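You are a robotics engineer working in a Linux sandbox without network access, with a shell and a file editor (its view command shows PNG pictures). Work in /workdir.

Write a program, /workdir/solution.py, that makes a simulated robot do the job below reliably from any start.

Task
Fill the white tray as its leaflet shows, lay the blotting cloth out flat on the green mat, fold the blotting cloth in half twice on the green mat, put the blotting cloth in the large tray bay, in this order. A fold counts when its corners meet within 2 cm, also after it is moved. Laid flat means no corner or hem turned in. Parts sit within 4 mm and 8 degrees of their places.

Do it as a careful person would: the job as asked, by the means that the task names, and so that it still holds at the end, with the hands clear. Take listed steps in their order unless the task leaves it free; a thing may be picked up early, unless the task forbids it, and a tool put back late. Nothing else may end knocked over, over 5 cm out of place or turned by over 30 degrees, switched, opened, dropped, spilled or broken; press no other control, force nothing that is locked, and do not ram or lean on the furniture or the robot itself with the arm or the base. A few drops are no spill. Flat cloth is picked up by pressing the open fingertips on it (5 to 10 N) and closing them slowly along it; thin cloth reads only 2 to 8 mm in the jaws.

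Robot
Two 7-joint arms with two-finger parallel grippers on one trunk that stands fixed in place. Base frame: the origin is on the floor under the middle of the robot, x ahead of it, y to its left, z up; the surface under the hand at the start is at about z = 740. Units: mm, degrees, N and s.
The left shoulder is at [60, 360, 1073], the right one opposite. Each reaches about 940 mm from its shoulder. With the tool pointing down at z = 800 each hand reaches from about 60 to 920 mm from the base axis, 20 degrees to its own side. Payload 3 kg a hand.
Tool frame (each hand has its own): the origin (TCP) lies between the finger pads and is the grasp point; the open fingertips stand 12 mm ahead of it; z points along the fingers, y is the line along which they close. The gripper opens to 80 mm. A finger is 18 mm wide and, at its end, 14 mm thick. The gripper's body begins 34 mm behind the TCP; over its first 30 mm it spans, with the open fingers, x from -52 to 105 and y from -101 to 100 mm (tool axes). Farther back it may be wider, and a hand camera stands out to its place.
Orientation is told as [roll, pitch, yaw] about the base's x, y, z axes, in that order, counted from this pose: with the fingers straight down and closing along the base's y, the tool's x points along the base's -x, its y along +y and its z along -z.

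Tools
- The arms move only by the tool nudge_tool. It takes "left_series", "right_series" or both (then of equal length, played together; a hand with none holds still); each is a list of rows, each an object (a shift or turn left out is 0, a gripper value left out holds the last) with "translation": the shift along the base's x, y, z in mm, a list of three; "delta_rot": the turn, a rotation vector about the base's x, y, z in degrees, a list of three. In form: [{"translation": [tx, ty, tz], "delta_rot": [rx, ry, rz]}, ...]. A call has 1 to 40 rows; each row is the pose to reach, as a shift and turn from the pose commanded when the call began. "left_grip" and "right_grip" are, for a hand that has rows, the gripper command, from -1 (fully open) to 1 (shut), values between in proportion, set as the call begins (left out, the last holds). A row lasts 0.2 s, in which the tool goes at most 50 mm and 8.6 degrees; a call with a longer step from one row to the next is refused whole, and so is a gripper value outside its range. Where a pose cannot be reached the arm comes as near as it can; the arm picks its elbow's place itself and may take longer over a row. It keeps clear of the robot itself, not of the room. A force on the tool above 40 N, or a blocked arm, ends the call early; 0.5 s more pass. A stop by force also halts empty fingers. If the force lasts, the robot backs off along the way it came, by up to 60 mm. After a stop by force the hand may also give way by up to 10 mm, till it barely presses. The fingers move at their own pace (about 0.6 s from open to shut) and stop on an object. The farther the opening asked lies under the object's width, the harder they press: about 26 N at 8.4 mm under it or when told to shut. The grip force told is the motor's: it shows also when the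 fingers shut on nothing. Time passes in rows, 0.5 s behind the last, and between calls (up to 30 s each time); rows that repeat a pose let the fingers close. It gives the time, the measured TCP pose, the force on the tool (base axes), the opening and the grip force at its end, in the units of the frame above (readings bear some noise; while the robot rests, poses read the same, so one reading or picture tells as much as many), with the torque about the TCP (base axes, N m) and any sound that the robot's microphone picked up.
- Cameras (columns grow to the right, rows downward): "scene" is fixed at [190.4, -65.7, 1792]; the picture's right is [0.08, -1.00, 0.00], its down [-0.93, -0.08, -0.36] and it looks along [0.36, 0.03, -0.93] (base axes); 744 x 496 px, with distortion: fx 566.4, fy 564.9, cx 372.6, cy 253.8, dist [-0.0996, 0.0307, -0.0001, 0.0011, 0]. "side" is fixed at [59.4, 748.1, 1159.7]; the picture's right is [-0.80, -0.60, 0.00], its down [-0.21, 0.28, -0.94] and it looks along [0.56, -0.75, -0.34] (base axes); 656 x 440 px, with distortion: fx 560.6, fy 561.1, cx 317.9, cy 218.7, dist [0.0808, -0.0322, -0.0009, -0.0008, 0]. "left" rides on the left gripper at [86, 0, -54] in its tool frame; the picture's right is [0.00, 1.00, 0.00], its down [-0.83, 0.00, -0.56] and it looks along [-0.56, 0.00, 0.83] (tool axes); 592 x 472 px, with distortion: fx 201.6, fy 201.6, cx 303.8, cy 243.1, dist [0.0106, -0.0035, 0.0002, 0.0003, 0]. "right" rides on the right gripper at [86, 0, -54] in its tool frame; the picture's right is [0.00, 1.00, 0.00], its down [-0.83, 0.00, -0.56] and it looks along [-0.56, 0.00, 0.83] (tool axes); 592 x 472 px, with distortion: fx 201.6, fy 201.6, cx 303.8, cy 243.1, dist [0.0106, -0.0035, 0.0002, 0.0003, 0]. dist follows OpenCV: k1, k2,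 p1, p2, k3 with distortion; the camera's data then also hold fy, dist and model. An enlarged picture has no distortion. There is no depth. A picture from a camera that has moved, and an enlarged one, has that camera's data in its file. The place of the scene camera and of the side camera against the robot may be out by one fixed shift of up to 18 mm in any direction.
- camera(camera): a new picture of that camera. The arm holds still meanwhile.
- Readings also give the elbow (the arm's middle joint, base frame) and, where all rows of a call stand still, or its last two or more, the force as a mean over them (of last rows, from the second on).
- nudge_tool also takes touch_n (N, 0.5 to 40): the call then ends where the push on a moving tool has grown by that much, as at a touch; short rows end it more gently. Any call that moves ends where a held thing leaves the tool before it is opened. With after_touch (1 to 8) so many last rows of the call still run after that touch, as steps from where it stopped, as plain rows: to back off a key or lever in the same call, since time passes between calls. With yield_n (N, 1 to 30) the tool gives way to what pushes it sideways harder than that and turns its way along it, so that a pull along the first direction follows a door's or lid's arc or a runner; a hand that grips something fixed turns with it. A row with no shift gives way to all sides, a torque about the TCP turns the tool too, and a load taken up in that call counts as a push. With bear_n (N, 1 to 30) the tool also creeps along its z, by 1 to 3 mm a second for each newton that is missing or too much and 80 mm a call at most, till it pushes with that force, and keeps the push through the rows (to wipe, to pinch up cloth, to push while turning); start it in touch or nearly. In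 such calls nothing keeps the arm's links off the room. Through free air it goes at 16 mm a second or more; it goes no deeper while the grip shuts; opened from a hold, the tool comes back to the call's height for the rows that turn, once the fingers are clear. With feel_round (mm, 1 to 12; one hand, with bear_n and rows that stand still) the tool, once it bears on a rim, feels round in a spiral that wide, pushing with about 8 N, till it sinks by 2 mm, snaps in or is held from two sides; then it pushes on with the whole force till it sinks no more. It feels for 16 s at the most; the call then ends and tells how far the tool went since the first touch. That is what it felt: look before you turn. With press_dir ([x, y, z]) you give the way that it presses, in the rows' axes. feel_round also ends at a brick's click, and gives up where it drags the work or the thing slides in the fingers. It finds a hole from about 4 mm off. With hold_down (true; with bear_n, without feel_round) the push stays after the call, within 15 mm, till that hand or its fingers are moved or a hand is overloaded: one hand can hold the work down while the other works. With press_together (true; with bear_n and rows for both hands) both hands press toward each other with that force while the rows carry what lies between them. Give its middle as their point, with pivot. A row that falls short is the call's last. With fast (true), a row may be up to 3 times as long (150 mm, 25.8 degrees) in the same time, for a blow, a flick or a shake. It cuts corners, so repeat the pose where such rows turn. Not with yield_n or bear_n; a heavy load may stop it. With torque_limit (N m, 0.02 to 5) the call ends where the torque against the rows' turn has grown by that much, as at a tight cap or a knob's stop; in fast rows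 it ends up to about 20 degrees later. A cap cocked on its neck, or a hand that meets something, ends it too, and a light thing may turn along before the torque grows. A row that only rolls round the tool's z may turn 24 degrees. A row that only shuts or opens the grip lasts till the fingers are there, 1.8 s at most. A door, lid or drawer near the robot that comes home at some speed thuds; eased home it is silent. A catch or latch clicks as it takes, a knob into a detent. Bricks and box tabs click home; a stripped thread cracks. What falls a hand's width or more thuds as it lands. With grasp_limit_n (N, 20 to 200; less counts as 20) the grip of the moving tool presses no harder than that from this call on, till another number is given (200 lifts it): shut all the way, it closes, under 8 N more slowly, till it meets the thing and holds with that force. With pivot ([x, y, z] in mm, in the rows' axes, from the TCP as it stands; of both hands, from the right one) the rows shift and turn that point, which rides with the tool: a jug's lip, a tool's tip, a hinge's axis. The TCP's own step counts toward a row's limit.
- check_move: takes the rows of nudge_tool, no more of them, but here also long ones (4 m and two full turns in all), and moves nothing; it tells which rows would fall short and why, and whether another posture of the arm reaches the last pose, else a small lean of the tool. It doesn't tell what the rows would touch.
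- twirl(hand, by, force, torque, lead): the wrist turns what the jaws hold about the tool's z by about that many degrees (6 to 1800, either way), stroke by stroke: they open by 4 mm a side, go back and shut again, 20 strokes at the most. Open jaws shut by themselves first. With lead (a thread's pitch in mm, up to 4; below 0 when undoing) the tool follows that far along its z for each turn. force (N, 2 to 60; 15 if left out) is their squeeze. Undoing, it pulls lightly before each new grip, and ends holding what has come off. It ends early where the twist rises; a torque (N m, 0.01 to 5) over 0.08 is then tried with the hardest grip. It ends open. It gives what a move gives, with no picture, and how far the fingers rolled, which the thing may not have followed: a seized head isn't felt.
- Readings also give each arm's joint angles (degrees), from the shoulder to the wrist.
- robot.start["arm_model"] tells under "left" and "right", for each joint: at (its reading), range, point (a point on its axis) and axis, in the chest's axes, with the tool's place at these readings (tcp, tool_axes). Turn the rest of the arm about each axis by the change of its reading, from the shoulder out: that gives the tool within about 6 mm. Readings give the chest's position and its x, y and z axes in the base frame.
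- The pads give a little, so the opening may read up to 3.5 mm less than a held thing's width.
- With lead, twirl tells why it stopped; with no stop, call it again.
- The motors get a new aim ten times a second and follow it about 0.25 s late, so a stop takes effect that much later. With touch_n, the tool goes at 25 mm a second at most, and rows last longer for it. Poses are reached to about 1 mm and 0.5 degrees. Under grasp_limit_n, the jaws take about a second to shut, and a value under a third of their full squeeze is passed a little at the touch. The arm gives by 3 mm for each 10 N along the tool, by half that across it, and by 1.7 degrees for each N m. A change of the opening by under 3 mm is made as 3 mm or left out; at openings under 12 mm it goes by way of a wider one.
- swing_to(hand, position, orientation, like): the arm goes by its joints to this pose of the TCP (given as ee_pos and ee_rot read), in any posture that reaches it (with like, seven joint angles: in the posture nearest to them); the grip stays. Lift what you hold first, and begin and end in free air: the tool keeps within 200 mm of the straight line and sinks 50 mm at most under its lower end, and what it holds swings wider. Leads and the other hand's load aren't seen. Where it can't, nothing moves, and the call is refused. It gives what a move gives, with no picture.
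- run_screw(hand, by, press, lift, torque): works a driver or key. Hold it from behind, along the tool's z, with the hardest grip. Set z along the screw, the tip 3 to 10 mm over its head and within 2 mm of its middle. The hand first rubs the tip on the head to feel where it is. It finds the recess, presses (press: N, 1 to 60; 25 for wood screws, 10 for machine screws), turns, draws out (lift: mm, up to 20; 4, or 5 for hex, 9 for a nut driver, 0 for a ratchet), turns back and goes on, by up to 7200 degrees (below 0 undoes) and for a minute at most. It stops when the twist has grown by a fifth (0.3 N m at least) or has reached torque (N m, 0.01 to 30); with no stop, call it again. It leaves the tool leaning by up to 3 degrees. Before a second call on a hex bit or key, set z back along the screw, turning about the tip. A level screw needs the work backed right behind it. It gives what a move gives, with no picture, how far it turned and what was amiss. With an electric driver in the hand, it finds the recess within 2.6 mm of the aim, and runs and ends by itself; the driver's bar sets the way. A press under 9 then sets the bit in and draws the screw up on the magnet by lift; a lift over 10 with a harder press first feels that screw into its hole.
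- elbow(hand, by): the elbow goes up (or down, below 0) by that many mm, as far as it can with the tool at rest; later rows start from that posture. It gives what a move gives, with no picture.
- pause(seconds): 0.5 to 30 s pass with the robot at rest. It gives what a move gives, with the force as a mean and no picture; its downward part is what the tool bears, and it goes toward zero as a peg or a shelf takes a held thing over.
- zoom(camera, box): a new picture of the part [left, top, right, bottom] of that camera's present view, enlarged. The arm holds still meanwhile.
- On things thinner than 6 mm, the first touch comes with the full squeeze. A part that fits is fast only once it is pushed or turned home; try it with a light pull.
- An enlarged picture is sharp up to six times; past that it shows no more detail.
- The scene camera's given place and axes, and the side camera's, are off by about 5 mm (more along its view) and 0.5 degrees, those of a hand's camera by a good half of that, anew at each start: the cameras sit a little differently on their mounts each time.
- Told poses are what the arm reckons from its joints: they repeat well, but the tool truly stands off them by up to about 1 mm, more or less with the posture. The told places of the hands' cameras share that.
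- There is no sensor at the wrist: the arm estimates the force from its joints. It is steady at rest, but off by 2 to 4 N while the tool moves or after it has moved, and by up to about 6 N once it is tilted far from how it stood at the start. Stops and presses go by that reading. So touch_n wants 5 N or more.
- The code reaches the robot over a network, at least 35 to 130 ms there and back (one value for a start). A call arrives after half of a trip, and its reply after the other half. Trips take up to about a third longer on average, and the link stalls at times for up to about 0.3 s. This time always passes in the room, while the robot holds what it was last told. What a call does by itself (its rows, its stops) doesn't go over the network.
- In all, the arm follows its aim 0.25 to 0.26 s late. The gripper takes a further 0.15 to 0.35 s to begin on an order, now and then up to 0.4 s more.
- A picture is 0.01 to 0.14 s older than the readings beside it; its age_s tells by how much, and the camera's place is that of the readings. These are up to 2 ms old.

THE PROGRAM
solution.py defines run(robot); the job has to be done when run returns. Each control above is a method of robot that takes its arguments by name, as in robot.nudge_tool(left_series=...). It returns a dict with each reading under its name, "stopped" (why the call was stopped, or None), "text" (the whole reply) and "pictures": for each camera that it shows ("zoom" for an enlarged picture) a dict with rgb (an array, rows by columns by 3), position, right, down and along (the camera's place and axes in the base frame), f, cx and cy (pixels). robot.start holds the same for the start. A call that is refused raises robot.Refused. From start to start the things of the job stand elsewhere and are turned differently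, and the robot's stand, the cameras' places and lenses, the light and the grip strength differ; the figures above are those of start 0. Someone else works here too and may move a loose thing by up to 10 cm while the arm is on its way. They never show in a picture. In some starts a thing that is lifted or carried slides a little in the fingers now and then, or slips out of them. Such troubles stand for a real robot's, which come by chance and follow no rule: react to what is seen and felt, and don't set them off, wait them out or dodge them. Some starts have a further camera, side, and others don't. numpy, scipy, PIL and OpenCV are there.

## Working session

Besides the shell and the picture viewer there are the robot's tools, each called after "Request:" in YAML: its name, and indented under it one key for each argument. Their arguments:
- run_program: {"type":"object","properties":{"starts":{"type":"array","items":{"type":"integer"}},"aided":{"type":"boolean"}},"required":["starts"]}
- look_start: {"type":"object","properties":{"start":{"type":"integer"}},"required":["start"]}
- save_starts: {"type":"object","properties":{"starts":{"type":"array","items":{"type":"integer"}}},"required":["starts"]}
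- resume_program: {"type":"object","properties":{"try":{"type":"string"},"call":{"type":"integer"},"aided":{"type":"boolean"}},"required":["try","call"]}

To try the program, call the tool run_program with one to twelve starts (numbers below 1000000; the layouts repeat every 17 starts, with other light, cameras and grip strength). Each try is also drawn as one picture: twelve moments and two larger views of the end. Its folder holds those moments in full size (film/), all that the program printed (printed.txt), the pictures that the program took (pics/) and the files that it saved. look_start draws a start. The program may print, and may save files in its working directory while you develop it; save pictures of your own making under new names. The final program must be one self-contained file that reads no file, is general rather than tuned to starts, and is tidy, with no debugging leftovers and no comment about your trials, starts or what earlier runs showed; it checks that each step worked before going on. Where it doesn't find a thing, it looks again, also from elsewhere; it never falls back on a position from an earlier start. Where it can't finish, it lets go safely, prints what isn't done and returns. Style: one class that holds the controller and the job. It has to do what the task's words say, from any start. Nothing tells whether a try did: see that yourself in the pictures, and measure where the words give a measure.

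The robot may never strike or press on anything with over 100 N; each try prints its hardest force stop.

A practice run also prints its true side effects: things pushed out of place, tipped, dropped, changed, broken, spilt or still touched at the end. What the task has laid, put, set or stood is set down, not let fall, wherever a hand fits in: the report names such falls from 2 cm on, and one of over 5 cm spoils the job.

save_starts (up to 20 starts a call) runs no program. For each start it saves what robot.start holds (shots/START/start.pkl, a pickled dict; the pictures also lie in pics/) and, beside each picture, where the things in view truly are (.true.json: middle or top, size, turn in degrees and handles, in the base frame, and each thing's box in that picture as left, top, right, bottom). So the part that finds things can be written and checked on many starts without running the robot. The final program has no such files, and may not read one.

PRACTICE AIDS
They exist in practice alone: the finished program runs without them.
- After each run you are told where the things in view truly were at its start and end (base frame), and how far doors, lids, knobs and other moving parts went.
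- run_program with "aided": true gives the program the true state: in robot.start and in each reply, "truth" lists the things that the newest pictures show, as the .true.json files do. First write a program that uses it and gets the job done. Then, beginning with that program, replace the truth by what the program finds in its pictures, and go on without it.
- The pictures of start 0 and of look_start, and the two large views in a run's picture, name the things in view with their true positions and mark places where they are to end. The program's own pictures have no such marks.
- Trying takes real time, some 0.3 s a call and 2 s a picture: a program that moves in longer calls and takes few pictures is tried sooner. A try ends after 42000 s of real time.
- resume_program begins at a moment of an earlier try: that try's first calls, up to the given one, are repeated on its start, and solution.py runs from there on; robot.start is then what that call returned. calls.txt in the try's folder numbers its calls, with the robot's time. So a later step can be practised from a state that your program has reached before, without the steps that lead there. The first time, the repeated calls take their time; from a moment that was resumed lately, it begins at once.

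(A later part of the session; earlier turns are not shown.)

Request:
run_program:
  starts: [6,16,10,14,0,11]
  aided: true

```text
start 6: the program ran to its end; ended at 10 s after 6 calls; force stops 0; side effects: none; picture: runs/009_start6/film.png
truly, at the start (base frame, mm): build-up tray middle [590.0, 57.0, 752.0], turned -89.0 degrees; welled mixing plate middle [766.0, 308.0, 747.0], turned 26.0 degrees; rinsing cup middle [797.0, 404.0, 765.0], turned 142.0 degrees; build-up brush middle [841.0, 77.0, 744.0], turned 104.0 degrees; blotting cloth middle [576.0, 355.0, 743.0], its own corners [[433.0, 399.0, 741.0], [448.0, 271.0, 741.0], [704.0, 251.0, 741.0], [657.0, 282.0, 752.0]], 60% lying open; green mat top [605.0, -205.0, 740.0], turned -90.0 degrees; large tray bay top [644.0, 58.0, 744.0], turned -89.0 degrees; incisor section middle [851.0, -136.0, 763.0], turned -90.0 degrees; molar die middle [850.0, -178.0, 760.0], turned -90.0 degrees; premolar die middle [850.0, -94.0, 760.0], turned -90.0 degrees; premolar section middle [850.0, -52.0, 762.0], turned -90.0 degrees; single molar section middle [895.0, -136.0, 762.0], turned -90.0 degrees; canine section middle [895.0, -178.0, 763.0], turned -90.0 degrees; canine die middle [895.0, -94.0, 760.0], turned -90.0 degrees; die rack middle [895.0, -115.0, 753.0], turned -90.0 degrees; double molar section middle [895.0, -52.0, 762.0], turned -90.0 degrees
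truly, at the end (base frame, mm): build-up tray middle [590.0, 57.0, 752.0], turned -89.0 degrees; welled mixing plate middle [766.0, 308.0, 747.0], turned 26.0 degrees; rinsing cup middle [797.0, 404.0, 765.0], turned 142.0 degrees; build-up brush middle [841.0, 77.0, 744.0], turned 104.0 degrees; blotting cloth middle [576.0, 355.0, 743.0], its own corners [[433.0, 399.0, 741.0], [448.0, 271.0, 741.0], [704.0, 251.0, 741.0], [657.0, 282.0, 752.0]], 60% lying open; green mat top [605.0, -205.0, 740.0], turned -90.0 degrees; large tray bay top [644.0, 58.0, 744.0], turned -89.0 degrees; wooden brush rest middle [797.0, 80.0, 752.0], turned -76.0 degrees; build-up tray leaflet middle [959.0, 230.0, 873.0], turned -90.0 degrees; premolar section middle [850.0, -52.0, 762.0], turned -90.0 degrees; double molar section middle [895.0, -52.0, 762.0], turned -90.0 degrees; premolar die middle [850.0, -94.0, 760.0], turned -90.0 degrees; incisor section middle [851.0, -136.0, 763.0], turned -90.0 degrees; canine die middle [895.0, -94.0, 760.0], turned -90.0 degrees; molar die middle [850.0, -178.0, 760.0], turned -90.0 degrees; die rack middle [895.0, -115.0, 753.0], turned -90.0 degrees
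variant 14 16 plain 4
0 right hand would fall short: row 1, 2 (row 1: the arm would meet the other arm; short by 187.0 mm and 1.0 degrees; another posture of the arm reaches the last p
10 left hand would fall short: row 1 (row 1: the arm would meet the other arm; short by 36.0 mm and 0.0 degrees; another posture of the arm reaches the last pose)

20 every row is in reach
SHORT right [561.1  54.2 944.6] [461.42783384 275.96923317 741.        ]  by 12.0 mm and 1.0 degrees)
right joints allow a turn about the tool's z of: [70.0, -280.0]
chest position: [-0.0, -0.1, 1073.0]
chest axes: [[1.0, 0.0001, 0.0], [-0.0001, 1.0, 0.0], [0.0, 0.0, 1.0]]

start 16: the program ran to its end; ended at 10 s after 4 calls; force stops 0; side effects: none; picture: runs/009_start16/film.png
truly, at the start (base frame, mm): build-up tray middle [527.0, 12.0, 752.0], turned 91.0 degrees; welled mixing plate middle [750.0, 255.0, 747.0], turned 7.0 degrees; rinsing cup middle [780.0, 422.0, 765.0], turned 87.0 degrees; build-up brush middle [783.0, 64.0, 744.0], turned 66.0 degrees; blotting cloth middle [536.0, 361.0, 742.0], its own corners [[390.0, 400.0, 741.0], [411.0, 271.0, 741.0], [668.0, 263.0, 741.0], [619.0, 292.0, 752.0]], 60% lying open; green mat top [555.0, -205.0, 740.0], turned -90.0 degrees; large tray bay top [473.0, 11.0, 744.0], turned 91.0 degrees; premolar section middle [800.0, -52.0, 762.0], turned -90.0 degrees; premolar die middle [800.0, -94.0, 760.0], turned -90.0 degrees; incisor section middle [801.0, -136.0, 763.0], turned -90.0 degrees; molar die middle [800.0, -178.0, 760.0], turned -90.0 degrees; double molar section middle [845.0, -52.0, 762.0], turned -90.0 degrees; canine die middle [845.0, -94.0, 760.0], turned -90.0 degrees; single molar section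 middle [845.0, -136.0, 762.0], turned -90.0 degrees; wooden brush rest middle [764.0, 129.0, 752.0], turned -97.0 degrees; die rack middle [845.0, -115.0, 753.0], turned -90.0 degrees
truly, at the end (base frame, mm): build-up tray middle [527.0, 12.0, 752.0], turned 91.0 degrees; welled mixing plate middle [750.0, 255.0, 747.0], turned 7.0 degrees; rinsing cup middle [780.0, 422.0, 765.0], turned 87.0 degrees; build-up brush middle [783.0, 64.0, 744.0], turned 66.0 degrees; blotting cloth middle [536.0, 361.0, 742.0], its own corners [[390.0, 400.0, 741.0], [411.0, 271.0, 741.0], [668.0, 263.0, 741.0], [619.0, 292.0, 752.0]], 60% lying open; green mat top [555.0, -205.0, 740.0], turned -90.0 degrees; large tray bay top [473.0, 11.0, 744.0], turned 91.0 degrees; wooden brush rest middle [764.0, 129.0, 752.0], turned -97.0 degrees; build-up tray leaflet middle [928.0, 222.0, 873.0], turned -88.0 degrees; premolar section middle [800.0, -52.0, 762.0], turned -90.0 degrees; double molar section middle [845.0, -52.0, 762.0], turned -90.0 degrees; premolar die middle [800.0, -94.0, 760.0], turned -90.0 degrees; premolar crown middle [892.0, -65.0, 766.0], turned -90.0 degrees; canine die middle [845.0, -94.0, 760.0], turned -90.0 degrees; die rack middle [845.0, -115.0, 753.0], turned -90.0 degrees; incisor section middle [801.0, -136.0, 763.0], turned -90.0 degrees
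variant 18 20 plain 4
0 every row is in reach
SHORT right [469.9  84.1 966.6] [424.24261289 278.59165356 741.        ] rm; short by 16.0 mm and 0.0 degrees)
right joints allow a turn about the tool's z of: [0.0, -130.0]
chest position: [-0.1, 0.2, 1073.0]
chest axes: [[1.0, 0.0, 0.0], [0.0, 1.0, 0.0], [0.0, 0.0, 1.0]]

start 10: the program ran to its end; ended at 9 s after 4 calls; force stops 0; side effects: none; picture: runs/009_start10/film.png
truly, at the start (base frame, mm): build-up tray middle [529.0, -44.0, 752.0], turned 89.0 degrees; welled mixing plate middle [750.0, 101.0, 747.0], turned -105.0 degrees; rinsing cup middle [703.0, 217.0, 765.0], turned 73.0 degrees; build-up brush middle [779.0, 215.0, 744.0], turned 101.0 degrees; blotting cloth middle [522.0, 196.0, 742.0], its own corners [[376.0, 233.0, 741.0], [398.0, 106.0, 741.0], [655.0, 98.0, 741.0], [606.0, 127.0, 752.0]], 59% lying open; green mat top [555.0, -355.0, 740.0], turned -90.0 degrees; large tray bay top [475.0, -43.0, 744.0], turned 89.0 degrees; premolar section middle [800.0, -203.0, 762.0], turned -90.0 degrees; premolar die middle [800.0, -244.0, 760.0], turned -90.0 degrees; wooden brush rest middle [745.0, -23.0, 752.0], turned -90.0 degrees; incisor section middle [801.0, -286.0, 763.0], turned -90.0 degrees; molar die middle [800.0, -328.0, 760.0], turned -90.0 degrees
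truly, at the end (base frame, mm): build-up tray middle [529.0, -44.0, 752.0], turned 89.0 degrees; welled mixing plate middle [750.0, 101.0, 747.0], turned -105.0 degrees; rinsing cup middle [703.0, 217.0, 765.0], turned 73.0 degrees; build-up brush middle [779.0, 215.0, 744.0], turned 101.0 degrees; blotting cloth middle [522.0, 196.0, 742.0], its own corners [[376.0, 233.0, 741.0], [398.0, 106.0, 741.0], [655.0, 98.0, 741.0], [606.0, 127.0, 752.0]], 59% lying open; green mat top [555.0, -355.0, 740.0], turned -90.0 degrees; large tray bay top [475.0, -43.0, 744.0], turned 89.0 degrees; wooden brush rest middle [745.0, -23.0, 752.0], turned -90.0 degrees; build-up tray leaflet middle [916.0, 66.0, 873.0], turned -90.0 degrees; premolar section middle [800.0, -203.0, 762.0], turned -90.0 degrees; double molar section middle [845.0, -202.0, 762.0], turned -90.0 degrees; premolar die middle [800.0, -244.0, 760.0], turned -90.0 degrees; canine die middle [845.0, -244.0, 760.0], turned -90.0 degrees; premolar crown middle [892.0, -215.0, 766.0], turned -90.0 degrees; incisor section middle [801.0, -286.0, 763.0], turned -90.0 degrees; die rack middle [845.0, -265.0, 753.0], turned -90.0 degrees
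variant 14 16 sweep 4
0 every row is in reach
SHORT right [454.9 -20.5 979.2] [411.18038622 111.59262183 741.        ] 7.0 mm and 0.0 degrees)
right joints allow a turn about the tool's z of: [0.0, -130.0]
chest position: [0.1, -0.1, 1073.2]
chest axes: [[1.0, 0.0001, 0.0], [-0.0001, 1.0, 0.0001], [0.0, -0.0001, 1.0]]

start 14: the program ran to its end; ended at 10 s after 4 calls; force stops 0; side effects: none; picture: runs/009_start14/film.png
truly, at the start (base frame, mm): build-up tray middle [515.0, -18.0, 752.0], turned -90.0 degrees; welled mixing plate middle [719.0, 164.0, 747.0], turned -109.0 degrees; rinsing cup middle [754.0, 265.0, 765.0], turned 149.0 degrees; build-up brush middle [743.0, -4.0, 763.0], turned -84.0 degrees; blotting cloth middle [537.0, 209.0, 743.0], its own corners [[391.0, 241.0, 741.0], [417.0, 114.0, 741.0], [672.0, 116.0, 741.0], [624.0, 144.0, 752.0]], 60% lying open; green mat top [555.0, -355.0, 740.0], turned -90.0 degrees; large tray bay top [569.0, -18.0, 744.0], turned -90.0 degrees; premolar die middle [800.0, -244.0, 760.0], turned -90.0 degrees; incisor section middle [801.0, -286.0, 763.0], turned -90.0 degrees; premolar section middle [800.0, -203.0, 762.0], turned -90.0 degrees; molar die middle [800.0, -328.0, 760.0], turned -90.0 degrees; single molar section middle [845.0, -286.0, 762.0], turned -90.0 degrees; canine die middle [845.0, -244.0, 760.0], turned -90.0 degrees; double molar section middle [845.0, -202.0, 762.0], turned -90.0 degrees; canine section middle [845.0, -328.0, 763.0], turned -90.0 degrees; die rack middle [845.0, -265.0, 753.0], turned -90.0 degrees
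truly, at the end (base frame, mm): build-up tray middle [515.0, -18.0, 752.0], turned -90.0 degrees; welled mixing plate middle [719.0, 164.0, 747.0], turned -109.0 degrees; rinsing cup middle [754.0, 265.0, 765.0], turned 149.0 degrees; build-up brush middle [743.0, -4.0, 763.0], turned -84.0 degrees; blotting cloth middle [537.0, 209.0, 743.0], its own corners [[391.0, 241.0, 741.0], [417.0, 114.0, 741.0], [672.0, 116.0, 741.0], [624.0, 144.0, 752.0]], 60% lying open; green mat top [555.0, -355.0, 740.0], turned -90.0 degrees; large tray bay top [569.0, -18.0, 744.0], turned -90.0 degrees; wooden brush rest middle [742.0, 8.0, 752.0], turned -84.0 degrees; build-up tray leaflet middle [913.0, 72.0, 873.0], turned -90.0 degrees; premolar section middle [800.0, -203.0, 762.0], turned -90.0 degrees; double molar section middle [845.0, -202.0, 762.0], turned -90.0 degrees; premolar die middle [800.0, -244.0, 760.0], turned -90.0 degrees; premolar crown middle [892.0, -215.0, 766.0], turned -90.0 degrees; canine die middle [845.0, -244.0, 760.0], turned -90.0 degrees; die rack middle [845.0, -265.0, 753.0], turned -90.0 degrees; incisor section middle [801.0, -286.0, 763.0], turned -90.0 degrees
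variant 22 24 sweep 4
0 every row is in reach
SHORT right [473.8  -8.9 949.5] [429.92117121 124.10165009 741.        ] arm; short by 4.0 mm and 0.0 degrees)
right joints allow a turn about the tool's z of: [0.0, -120.0]
chest position: [-0.1, 0.1, 1072.9]
chest axes: [[1.0, 0.0, 0.0], [0.0, 1.0, 0.0], [0.0, 0.0, 1.0]]

start 0: the program ran to its end; ended at 8 s after 3 calls; force stops 1, the hardest at 58 N; side effects: bu tray is still touched; picture: runs/009_start0/film.png
truly, at the start (base frame, mm): build-up tray middle [523.0, 42.0, 752.0], turned 110.0 degrees; welled mixing plate middle [729.0, 245.0, 747.0], turned 1.0 degrees; rinsing cup middle [709.0, 353.0, 765.0], turned -118.0 degrees; build-up brush middle [740.0, 14.0, 763.0], turned -89.0 degrees; blotting cloth middle [522.0, 296.0, 742.0], its own corners [[376.0, 333.0, 741.0], [398.0, 206.0, 741.0], [655.0, 198.0, 741.0], [606.0, 227.0, 752.0]], 59% lying open; green mat top [555.0, -255.0, 740.0], turned -90.0 degrees; large tray bay top [472.0, 24.0, 744.0], turned 110.0 degrees; premolar section middle [800.0, -103.0, 762.0], turned -90.0 degrees; premolar die middle [800.0, -144.0, 760.0], turned -90.0 degrees; wooden brush rest middle [739.0, 27.0, 752.0], turned -89.0 degrees; incisor section middle [801.0, -186.0, 763.0], turned -90.0 degrees; molar die middle [800.0, -228.0, 760.0], turned -90.0 degrees; double molar section middle [845.0, -102.0, 762.0], turned -90.0 degrees; canine die middle [845.0, -144.0, 760.0], turned -90.0 degrees; single molar section middle [845.0, -186.0, 762.0], turned -90.0 degrees
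truly, at the end (base frame, mm): build-up tray middle [523.0, 42.0, 752.0], turned 109.0 degrees; welled mixing plate middle [729.0, 245.0, 747.0], turned 1.0 degrees; rinsing cup middle [709.0, 353.0, 765.0], turned -118.0 degrees; build-up brush middle [740.0, 14.0, 763.0], turned -89.0 degrees; blotting cloth middle [522.0, 296.0, 742.0], its own corners [[376.0, 333.0, 741.0], [398.0, 206.0, 741.0], [655.0, 198.0, 741.0], [606.0, 227.0, 752.0]], 59% lying open; green mat top [555.0, -255.0, 740.0], turned -90.0 degrees; large tray bay top [472.0, 24.0, 744.0], turned 109.0 degrees; wooden brush rest middle [739.0, 27.0, 752.0], turned -89.0 degrees; build-up tray leaflet middle [917.0, 183.0, 873.0], turned -95.0 degrees; premolar section middle [800.0, -103.0, 762.0], turned -90.0 degrees; double molar section middle [845.0, -102.0, 762.0], turned -90.0 degrees; premolar die middle [800.0, -144.0, 760.0], turned -90.0 degrees; canine die middle [845.0, -144.0, 760.0], turned -90.0 degrees; incisor section middle [801.0, -186.0, 763.0], turned -90.0 degrees; die rack middle [845.0, -165.0, 753.0], turned -90.0 degrees; molar die middle [800.0, -228.0, 760.0], turned -90.0 degrees
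variant 10 14 plain 4
0 every row is in reach
SHORT left [642.  202.5 766.1] [642.09963378 201.40302093 741.        ] 0]]
stops so far: 1, the hardest at 58 N
stopped in row 6 (left hand): the force on the tool passed its limit at 58 N (the readings are from after the stop); the commanded pose is now the measured one

start 11: the program ran to its end; ended at 9 s after 4 calls; force stops 0; side effects: none; picture: runs/009_start11/film.png
truly, at the start (base frame, mm): build-up tray middle [600.0, 23.0, 752.0], turned -5.0 degrees; welled mixing plate middle [748.0, 247.0, 747.0], turned -93.0 degrees; rinsing cup middle [821.0, 361.0, 765.0], turned -118.0 degrees; build-up brush middle [785.0, 105.0, 744.0], turned 120.0 degrees; blotting cloth middle [572.0, 296.0, 742.0], its own corners [[426.0, 334.0, 741.0], [448.0, 206.0, 741.0], [705.0, 199.0, 741.0], [656.0, 227.0, 752.0]], 59% lying open; green mat top [605.0, -255.0, 740.0], turned -90.0 degrees; large tray bay top [605.0, 77.0, 744.0], turned -5.0 degrees; wooden brush rest middle [782.0, 29.0, 752.0], turned -73.0 degrees; premolar section middle [850.0, -102.0, 762.0], turned -90.0 degrees; premolar die middle [850.0, -144.0, 760.0], turned -90.0 degrees; incisor section middle [851.0, -186.0, 763.0], turned -90.0 degrees; molar die middle [850.0, -228.0, 760.0], turned -90.0 degrees; double molar section middle [895.0, -102.0, 762.0], turned -90.0 degrees; canine die middle [895.0, -144.0, 760.0], turned -90.0 degrees; single molar section middle [895.0, -186.0, 762.0], turned -90.0 degrees; die rack middle [895.0, -165.0, 753.0], turned -90.0 degrees
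truly, at the end (base frame, mm): build-up tray middle [600.0, 23.0, 752.0], turned -5.0 degrees; welled mixing plate middle [748.0, 247.0, 747.0], turned -93.0 degrees; rinsing cup middle [821.0, 361.0, 765.0], turned -118.0 degrees; build-up brush middle [785.0, 105.0, 744.0], turned 120.0 degrees; blotting cloth middle [572.0, 296.0, 742.0], its own corners [[426.0, 334.0, 741.0], [448.0, 206.0, 741.0], [705.0, 199.0, 741.0], [656.0, 227.0, 752.0]], 59% lying open; green mat top [605.0, -255.0, 740.0], turned -90.0 degrees; large tray bay top [605.0, 77.0, 744.0], turned -5.0 degrees; wooden brush rest middle [782.0, 29.0, 752.0], turned -73.0 degrees; build-up tray leaflet middle [996.0, 186.0, 873.0], turned -94.0 degrees; premolar section middle [850.0, -102.0, 762.0], turned -90.0 degrees; double molar section middle [895.0, -102.0, 762.0], turned -90.0 degrees; premolar die middle [850.0, -144.0, 760.0], turned -90.0 degrees; canine die middle [895.0, -144.0, 760.0], turned -90.0 degrees; incisor section middle [851.0, -186.0, 763.0], turned -90.0 degrees; die rack middle [895.0, -165.0, 753.0], turned -90.0 degrees; single molar section middle [895.0, -186.0, 762.0], turned -90.0 degrees
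variant 18 20 plain 14
0 every row is in reach
SHORT right [523.4  40.8 962. ] [461.21299855 213.64307982 741.        ] ort by 21.0 mm and 0.0 degrees)
right joints allow a turn about the tool's z of: [0.0, -140.0]
chest position: [0.1, 0.0, 1072.9]
chest axes: [[1.0, 0.0001, 0.0], [-0.0001, 1.0, 0.0], [0.0, 0.0, 1.0]]
```

```bash
cd /workdir && ls && ls dev runs && cat dev/p0_head.py && cat dev/p2_motion.py
```

```text
__pycache__
dev
pics
runs
shots
solution.py
start0
summ.py
dev:
b0.sh
base.py
edge.py
meas1.py
meas2.py
mont.py
p0_head.py
p2_motion.py
t_cloth1.py
t_cloth2.py
t_head.py

runs:
002_start6
003_start6
004_start6
005_start1
005_start10
005_start13
005_start15
005_start16
005_start2
005_start3
005_start5
005_start6
005_start7
005_start8
005_start9
006_start0
007_start6
008_start15
008_start6
009_start0
009_start10
009_start11
009_start14
009_start16
009_start6
"""Fill the build-up tray, lay the blotting cloth flat, fold it twice and put it in the tray."""
import cv2
import numpy as np
from scipy.ndimage import map_coordinates
from scipy.optimize import least_squares
from scipy.spatial.transform import Rotation

# Units: mm, degrees, N. A pose is a pair (position, rotation matrix) in the base frame.
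HANDS = ("left", "right")
UP = np.array([0.0, 0.0, 1.0])
DOWN = np.diag([-1.0, 1.0, -1.0])   # tool axes with the fingers straight down
BENCH = 740.0                       # height of the bench top
TIP = 12.3                          # fingertips ahead of the TCP

# Arm: wrist centre behind and beside the TCP, its reach, and the middle of the hand's roll range.
WRIST_BACK, WRIST_SIDE, WRIST_REACH = 207.0, 88.0, 712.0
ROLL_MIDDLE = {"left": -45.0, "right": 45.0}
ROLL_SPAN = 150.0
PARK = {"left": (290.0, 600.0, 1060.0), "right": (290.0, -660.0, 1060.0)}

# Cloth: side, jaw opening for a pinch, and where the pinch lies from the held edge and the corner.
CLOTH = 270.0
PINCH_OPEN, PINCH_IN, PINCH_ALONG = 26.0, 19.0, 15.0


class Unfinished(Exception):
    """A step could not be done."""


def unit(v):
    v = np.asarray(v, float)
    return v / np.linalg.norm(v)


def norm(v):
    return float(np.linalg.norm(v))


def turn(vector):
    """Rotation matrix of a rotation vector in degrees."""
    return Rotation.from_rotvec(np.radians(vector)).as_matrix()


def turn_vector(rot):
    return np.degrees(Rotation.from_matrix(rot).as_rotvec())


def wrap(angle, period=360.0):
    return (angle + period / 2) % period - period / 2


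def heading(v):
    return float(np.degrees(np.arctan2(v[1], v[0])))


def toward(angle):
    return np.array([np.cos(np.radians(angle)), np.sin(np.radians(angle)), 0.0])


def at_height(point, z):
    return np.array([point[0], point[1], z], float)


def ease(t):
    return t * t * (3 - 2 * t)


def tool_rot(yaw, lean=(0.0, 0.0)):
    """Tool axes for a yaw and a lean (degrees by which the fingers point toward +x and +y)."""
    return turn([lean[1], -lean[0], 0.0]) @ turn(UP * yaw) @ DOWN


def yaw_and_lean(rot):
    """Inverse of tool_rot."""
    z = rot[:, 2]
    side = max(np.hypot(z[0], z[1]), 1e-9)
    lean = z[:2] / side * np.degrees(np.arctan2(side, -z[2]))
    return heading(-(turn([lean[1], -lean[0], 0.0]).T @ rot)[:, 0]), lean


    # ---------------------------------------------------------------- moving the arms

    def pose(self, hand):
        """The measured pose of a hand."""
        rot = Rotation.from_euler("xyz", self.state[hand + "_ee_rot"], degrees=True).as_matrix()
        return np.array(self.state[hand + "_ee_pos"], float), rot @ DOWN

    def width(self, hand):
        return float(self.state[hand + "_width"])

    def roll(self, hand, point, yaw):
        """How far a yaw lies from the middle of the wrist's range at that point."""
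        return wrap(yaw - heading(point - self.shoulder[hand]) - ROLL_MIDDLE[hand])

    def spare_reach(self, hand, pose):
        """How much farther the arm could stretch at that pose."""
        z = pose[1][:, 2]
        arm = pose[0] - WRIST_BACK * z - self.shoulder[hand]
        along = arm @ z
        return WRIST_REACH - np.hypot(along, norm(arm - along * z) - WRIST_SIDE)

    def reaches(self, hand, pose):
        return (self.spare_reach(hand, pose) > 0
                and abs(self.roll(hand, pose[0], yaw_and_lean(pose[1])[0])) < ROLL_SPAN)

    def leaned(self, hand, point, yaw, lean=(0.0, 0.0), spare=4.0):
        """The pose at that point, leaning outward by no more than the arm's reach demands."""
        out = unit((point - self.shoulder[hand])[:2])
        for extra in np.arange(0.0, 45.0, 0.5):
            pose = point, tool_rot(yaw, np.asarray(lean) + extra * out)
            if self.spare_reach(hand, pose) > spare:
                break
        return pose

    def between(self, hand, a, b, shares):
        """Poses from a to b, the wrist rolling the way that its range allows."""
        (yaw_a, lean_a), (yaw_b, lean_b) = yaw_and_lean(a[1]), yaw_and_lean(b[1])
        swing = heading(b[0] - self.shoulder[hand]) - heading(a[0] - self.shoulder[hand])
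        by = self.roll(hand, b[0], yaw_b) - self.roll(hand, a[0], yaw_a) + swing
        if abs(wrap(by)) < 15:
            by = wrap(by)
        return [(a[0] + s * (b[0] - a[0]), tool_rot(yaw_a + s * by, lean_a + s * (lean_b - lean_a)))
                for s in shares]

    def row_count(self, hand, a, b, step):
        probe = [a] + self.between(hand, a, b, np.arange(1, 9) / 8)
        angle = sum(norm(turn_vector(q[1] @ p[1].T)) for p, q in zip(probe, probe[1:]))
        return int(max(1, np.ceil(norm(b[0] - a[0]) / step), np.ceil(angle / 7.8)))

    def route(self, hand, goals, step):
        """Rows that lead from the commanded pose through the goals."""
        path = [self.aim[hand]]
        for goal in goals:
            count = self.row_count(hand, path[-1], goal, step)
            path += self.between(hand, path[-1], goal, np.arange(1, count + 1) / count)
        return path[1:]

    def rows(self, hand, path):
        point, rot = self.aim[hand]
        return [{"translation": (p - point).tolist(), "delta_rot": turn_vector(r @ rot.T).tolist()}
                for p, r in path]

    def play(self, paths, opening=None, **options):
        """Run the hands through their paths together. Returns False if the call was stopped."""
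        count = max(len(path) for path in paths.values())
        paths = {h: [self.aim[h]] + path + path[-1:] * (count - len(path)) for h, path in paths.items()}
        fine = {h: [] for h in paths}
        for i in range(count):
            pieces = max(self.row_count(h, p[i], p[i + 1], 49.0) for h, p in paths.items())
            for h, p in paths.items():
                fine[h] += self.between(h, p[i], p[i + 1], np.arange(1, pieces + 1) / pieces)
        if opening is not None:
            options.update({h + "_grip": float(np.clip(1 - opening / 40, -1, 1)) for h in paths})
        total = len(next(iter(fine.values())))
        size = int(np.ceil(total / np.ceil(total / 40)))
        for first in range(0, total, size):
            part = {h: path[first:first + size] for h, path in fine.items()}
            series = {h + "_series": self.rows(h, path) for h, path in part.items()}
            self.state = self.robot.nudge_tool(**series, **options)
            stopped = self.state["stopped"] is not None
            for h, path in part.items():
                lost = norm(self.pose(h)[0] - path[-1][0]) > 8
                self.aim[h] = self.pose(h) if stopped or lost else path[-1]
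            if stopped:
                return False
        return True

    def move(self, goals, step=45.0, **options):
        """Move hands straight to a pose, or through a list of poses."""
        paths = {h: self.route(h, g if isinstance(g, list) else [g], step) for h, g in goals.items()}
        return self.play(paths, **options)

    def shift(self, hands, by, step=45.0, **options):
        return self.move({h: (self.aim[h][0] + by, self.aim[h][1]) for h in hands}, step, **options)

    def grip(self, hands, opening, rows=1):
        """Open the jaws to a width, or shut them (0), standing still."""
        self.play({h: [self.aim[h]] * rows for h in hands}, opening, grasp_limit_n=40)

    def travel(self, goals, height=BENCH + 170, **options):
        """Go up, across and down to the goals."""
        routes = {}
        for hand, goal in goals.items():
            point, rot = self.aim[hand]
            routes[hand] = [goal]
            if goal[0][2] < height:
                routes[hand].insert(0, (self.above(goal[0], height), goal[1]))
            if point[2] < height:
                routes[hand].insert(0, (self.above(point, height), rot))
        return self.move(routes, 48.0, **options)

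    @staticmethod
    def above(point, height):
        return at_height(point, height)

    def park(self, hands=HANDS):
        """Take hands out of the scene camera's view of the bench."""
        goals = {}
        for hand in hands:
            point = np.array(PARK[hand])
            if norm(self.aim[hand][0] - point) > 20:
                yaw = heading(point - self.shoulder[hand]) + ROLL_MIDDLE[hand]
                now = self.roll(hand, self.aim[hand][0], yaw_and_lean(self.aim[hand][1])[0])
                goals[hand] = point, tool_rot(yaw + np.clip(now, -70, 70))
        if goals:
            self.travel(goals)
```

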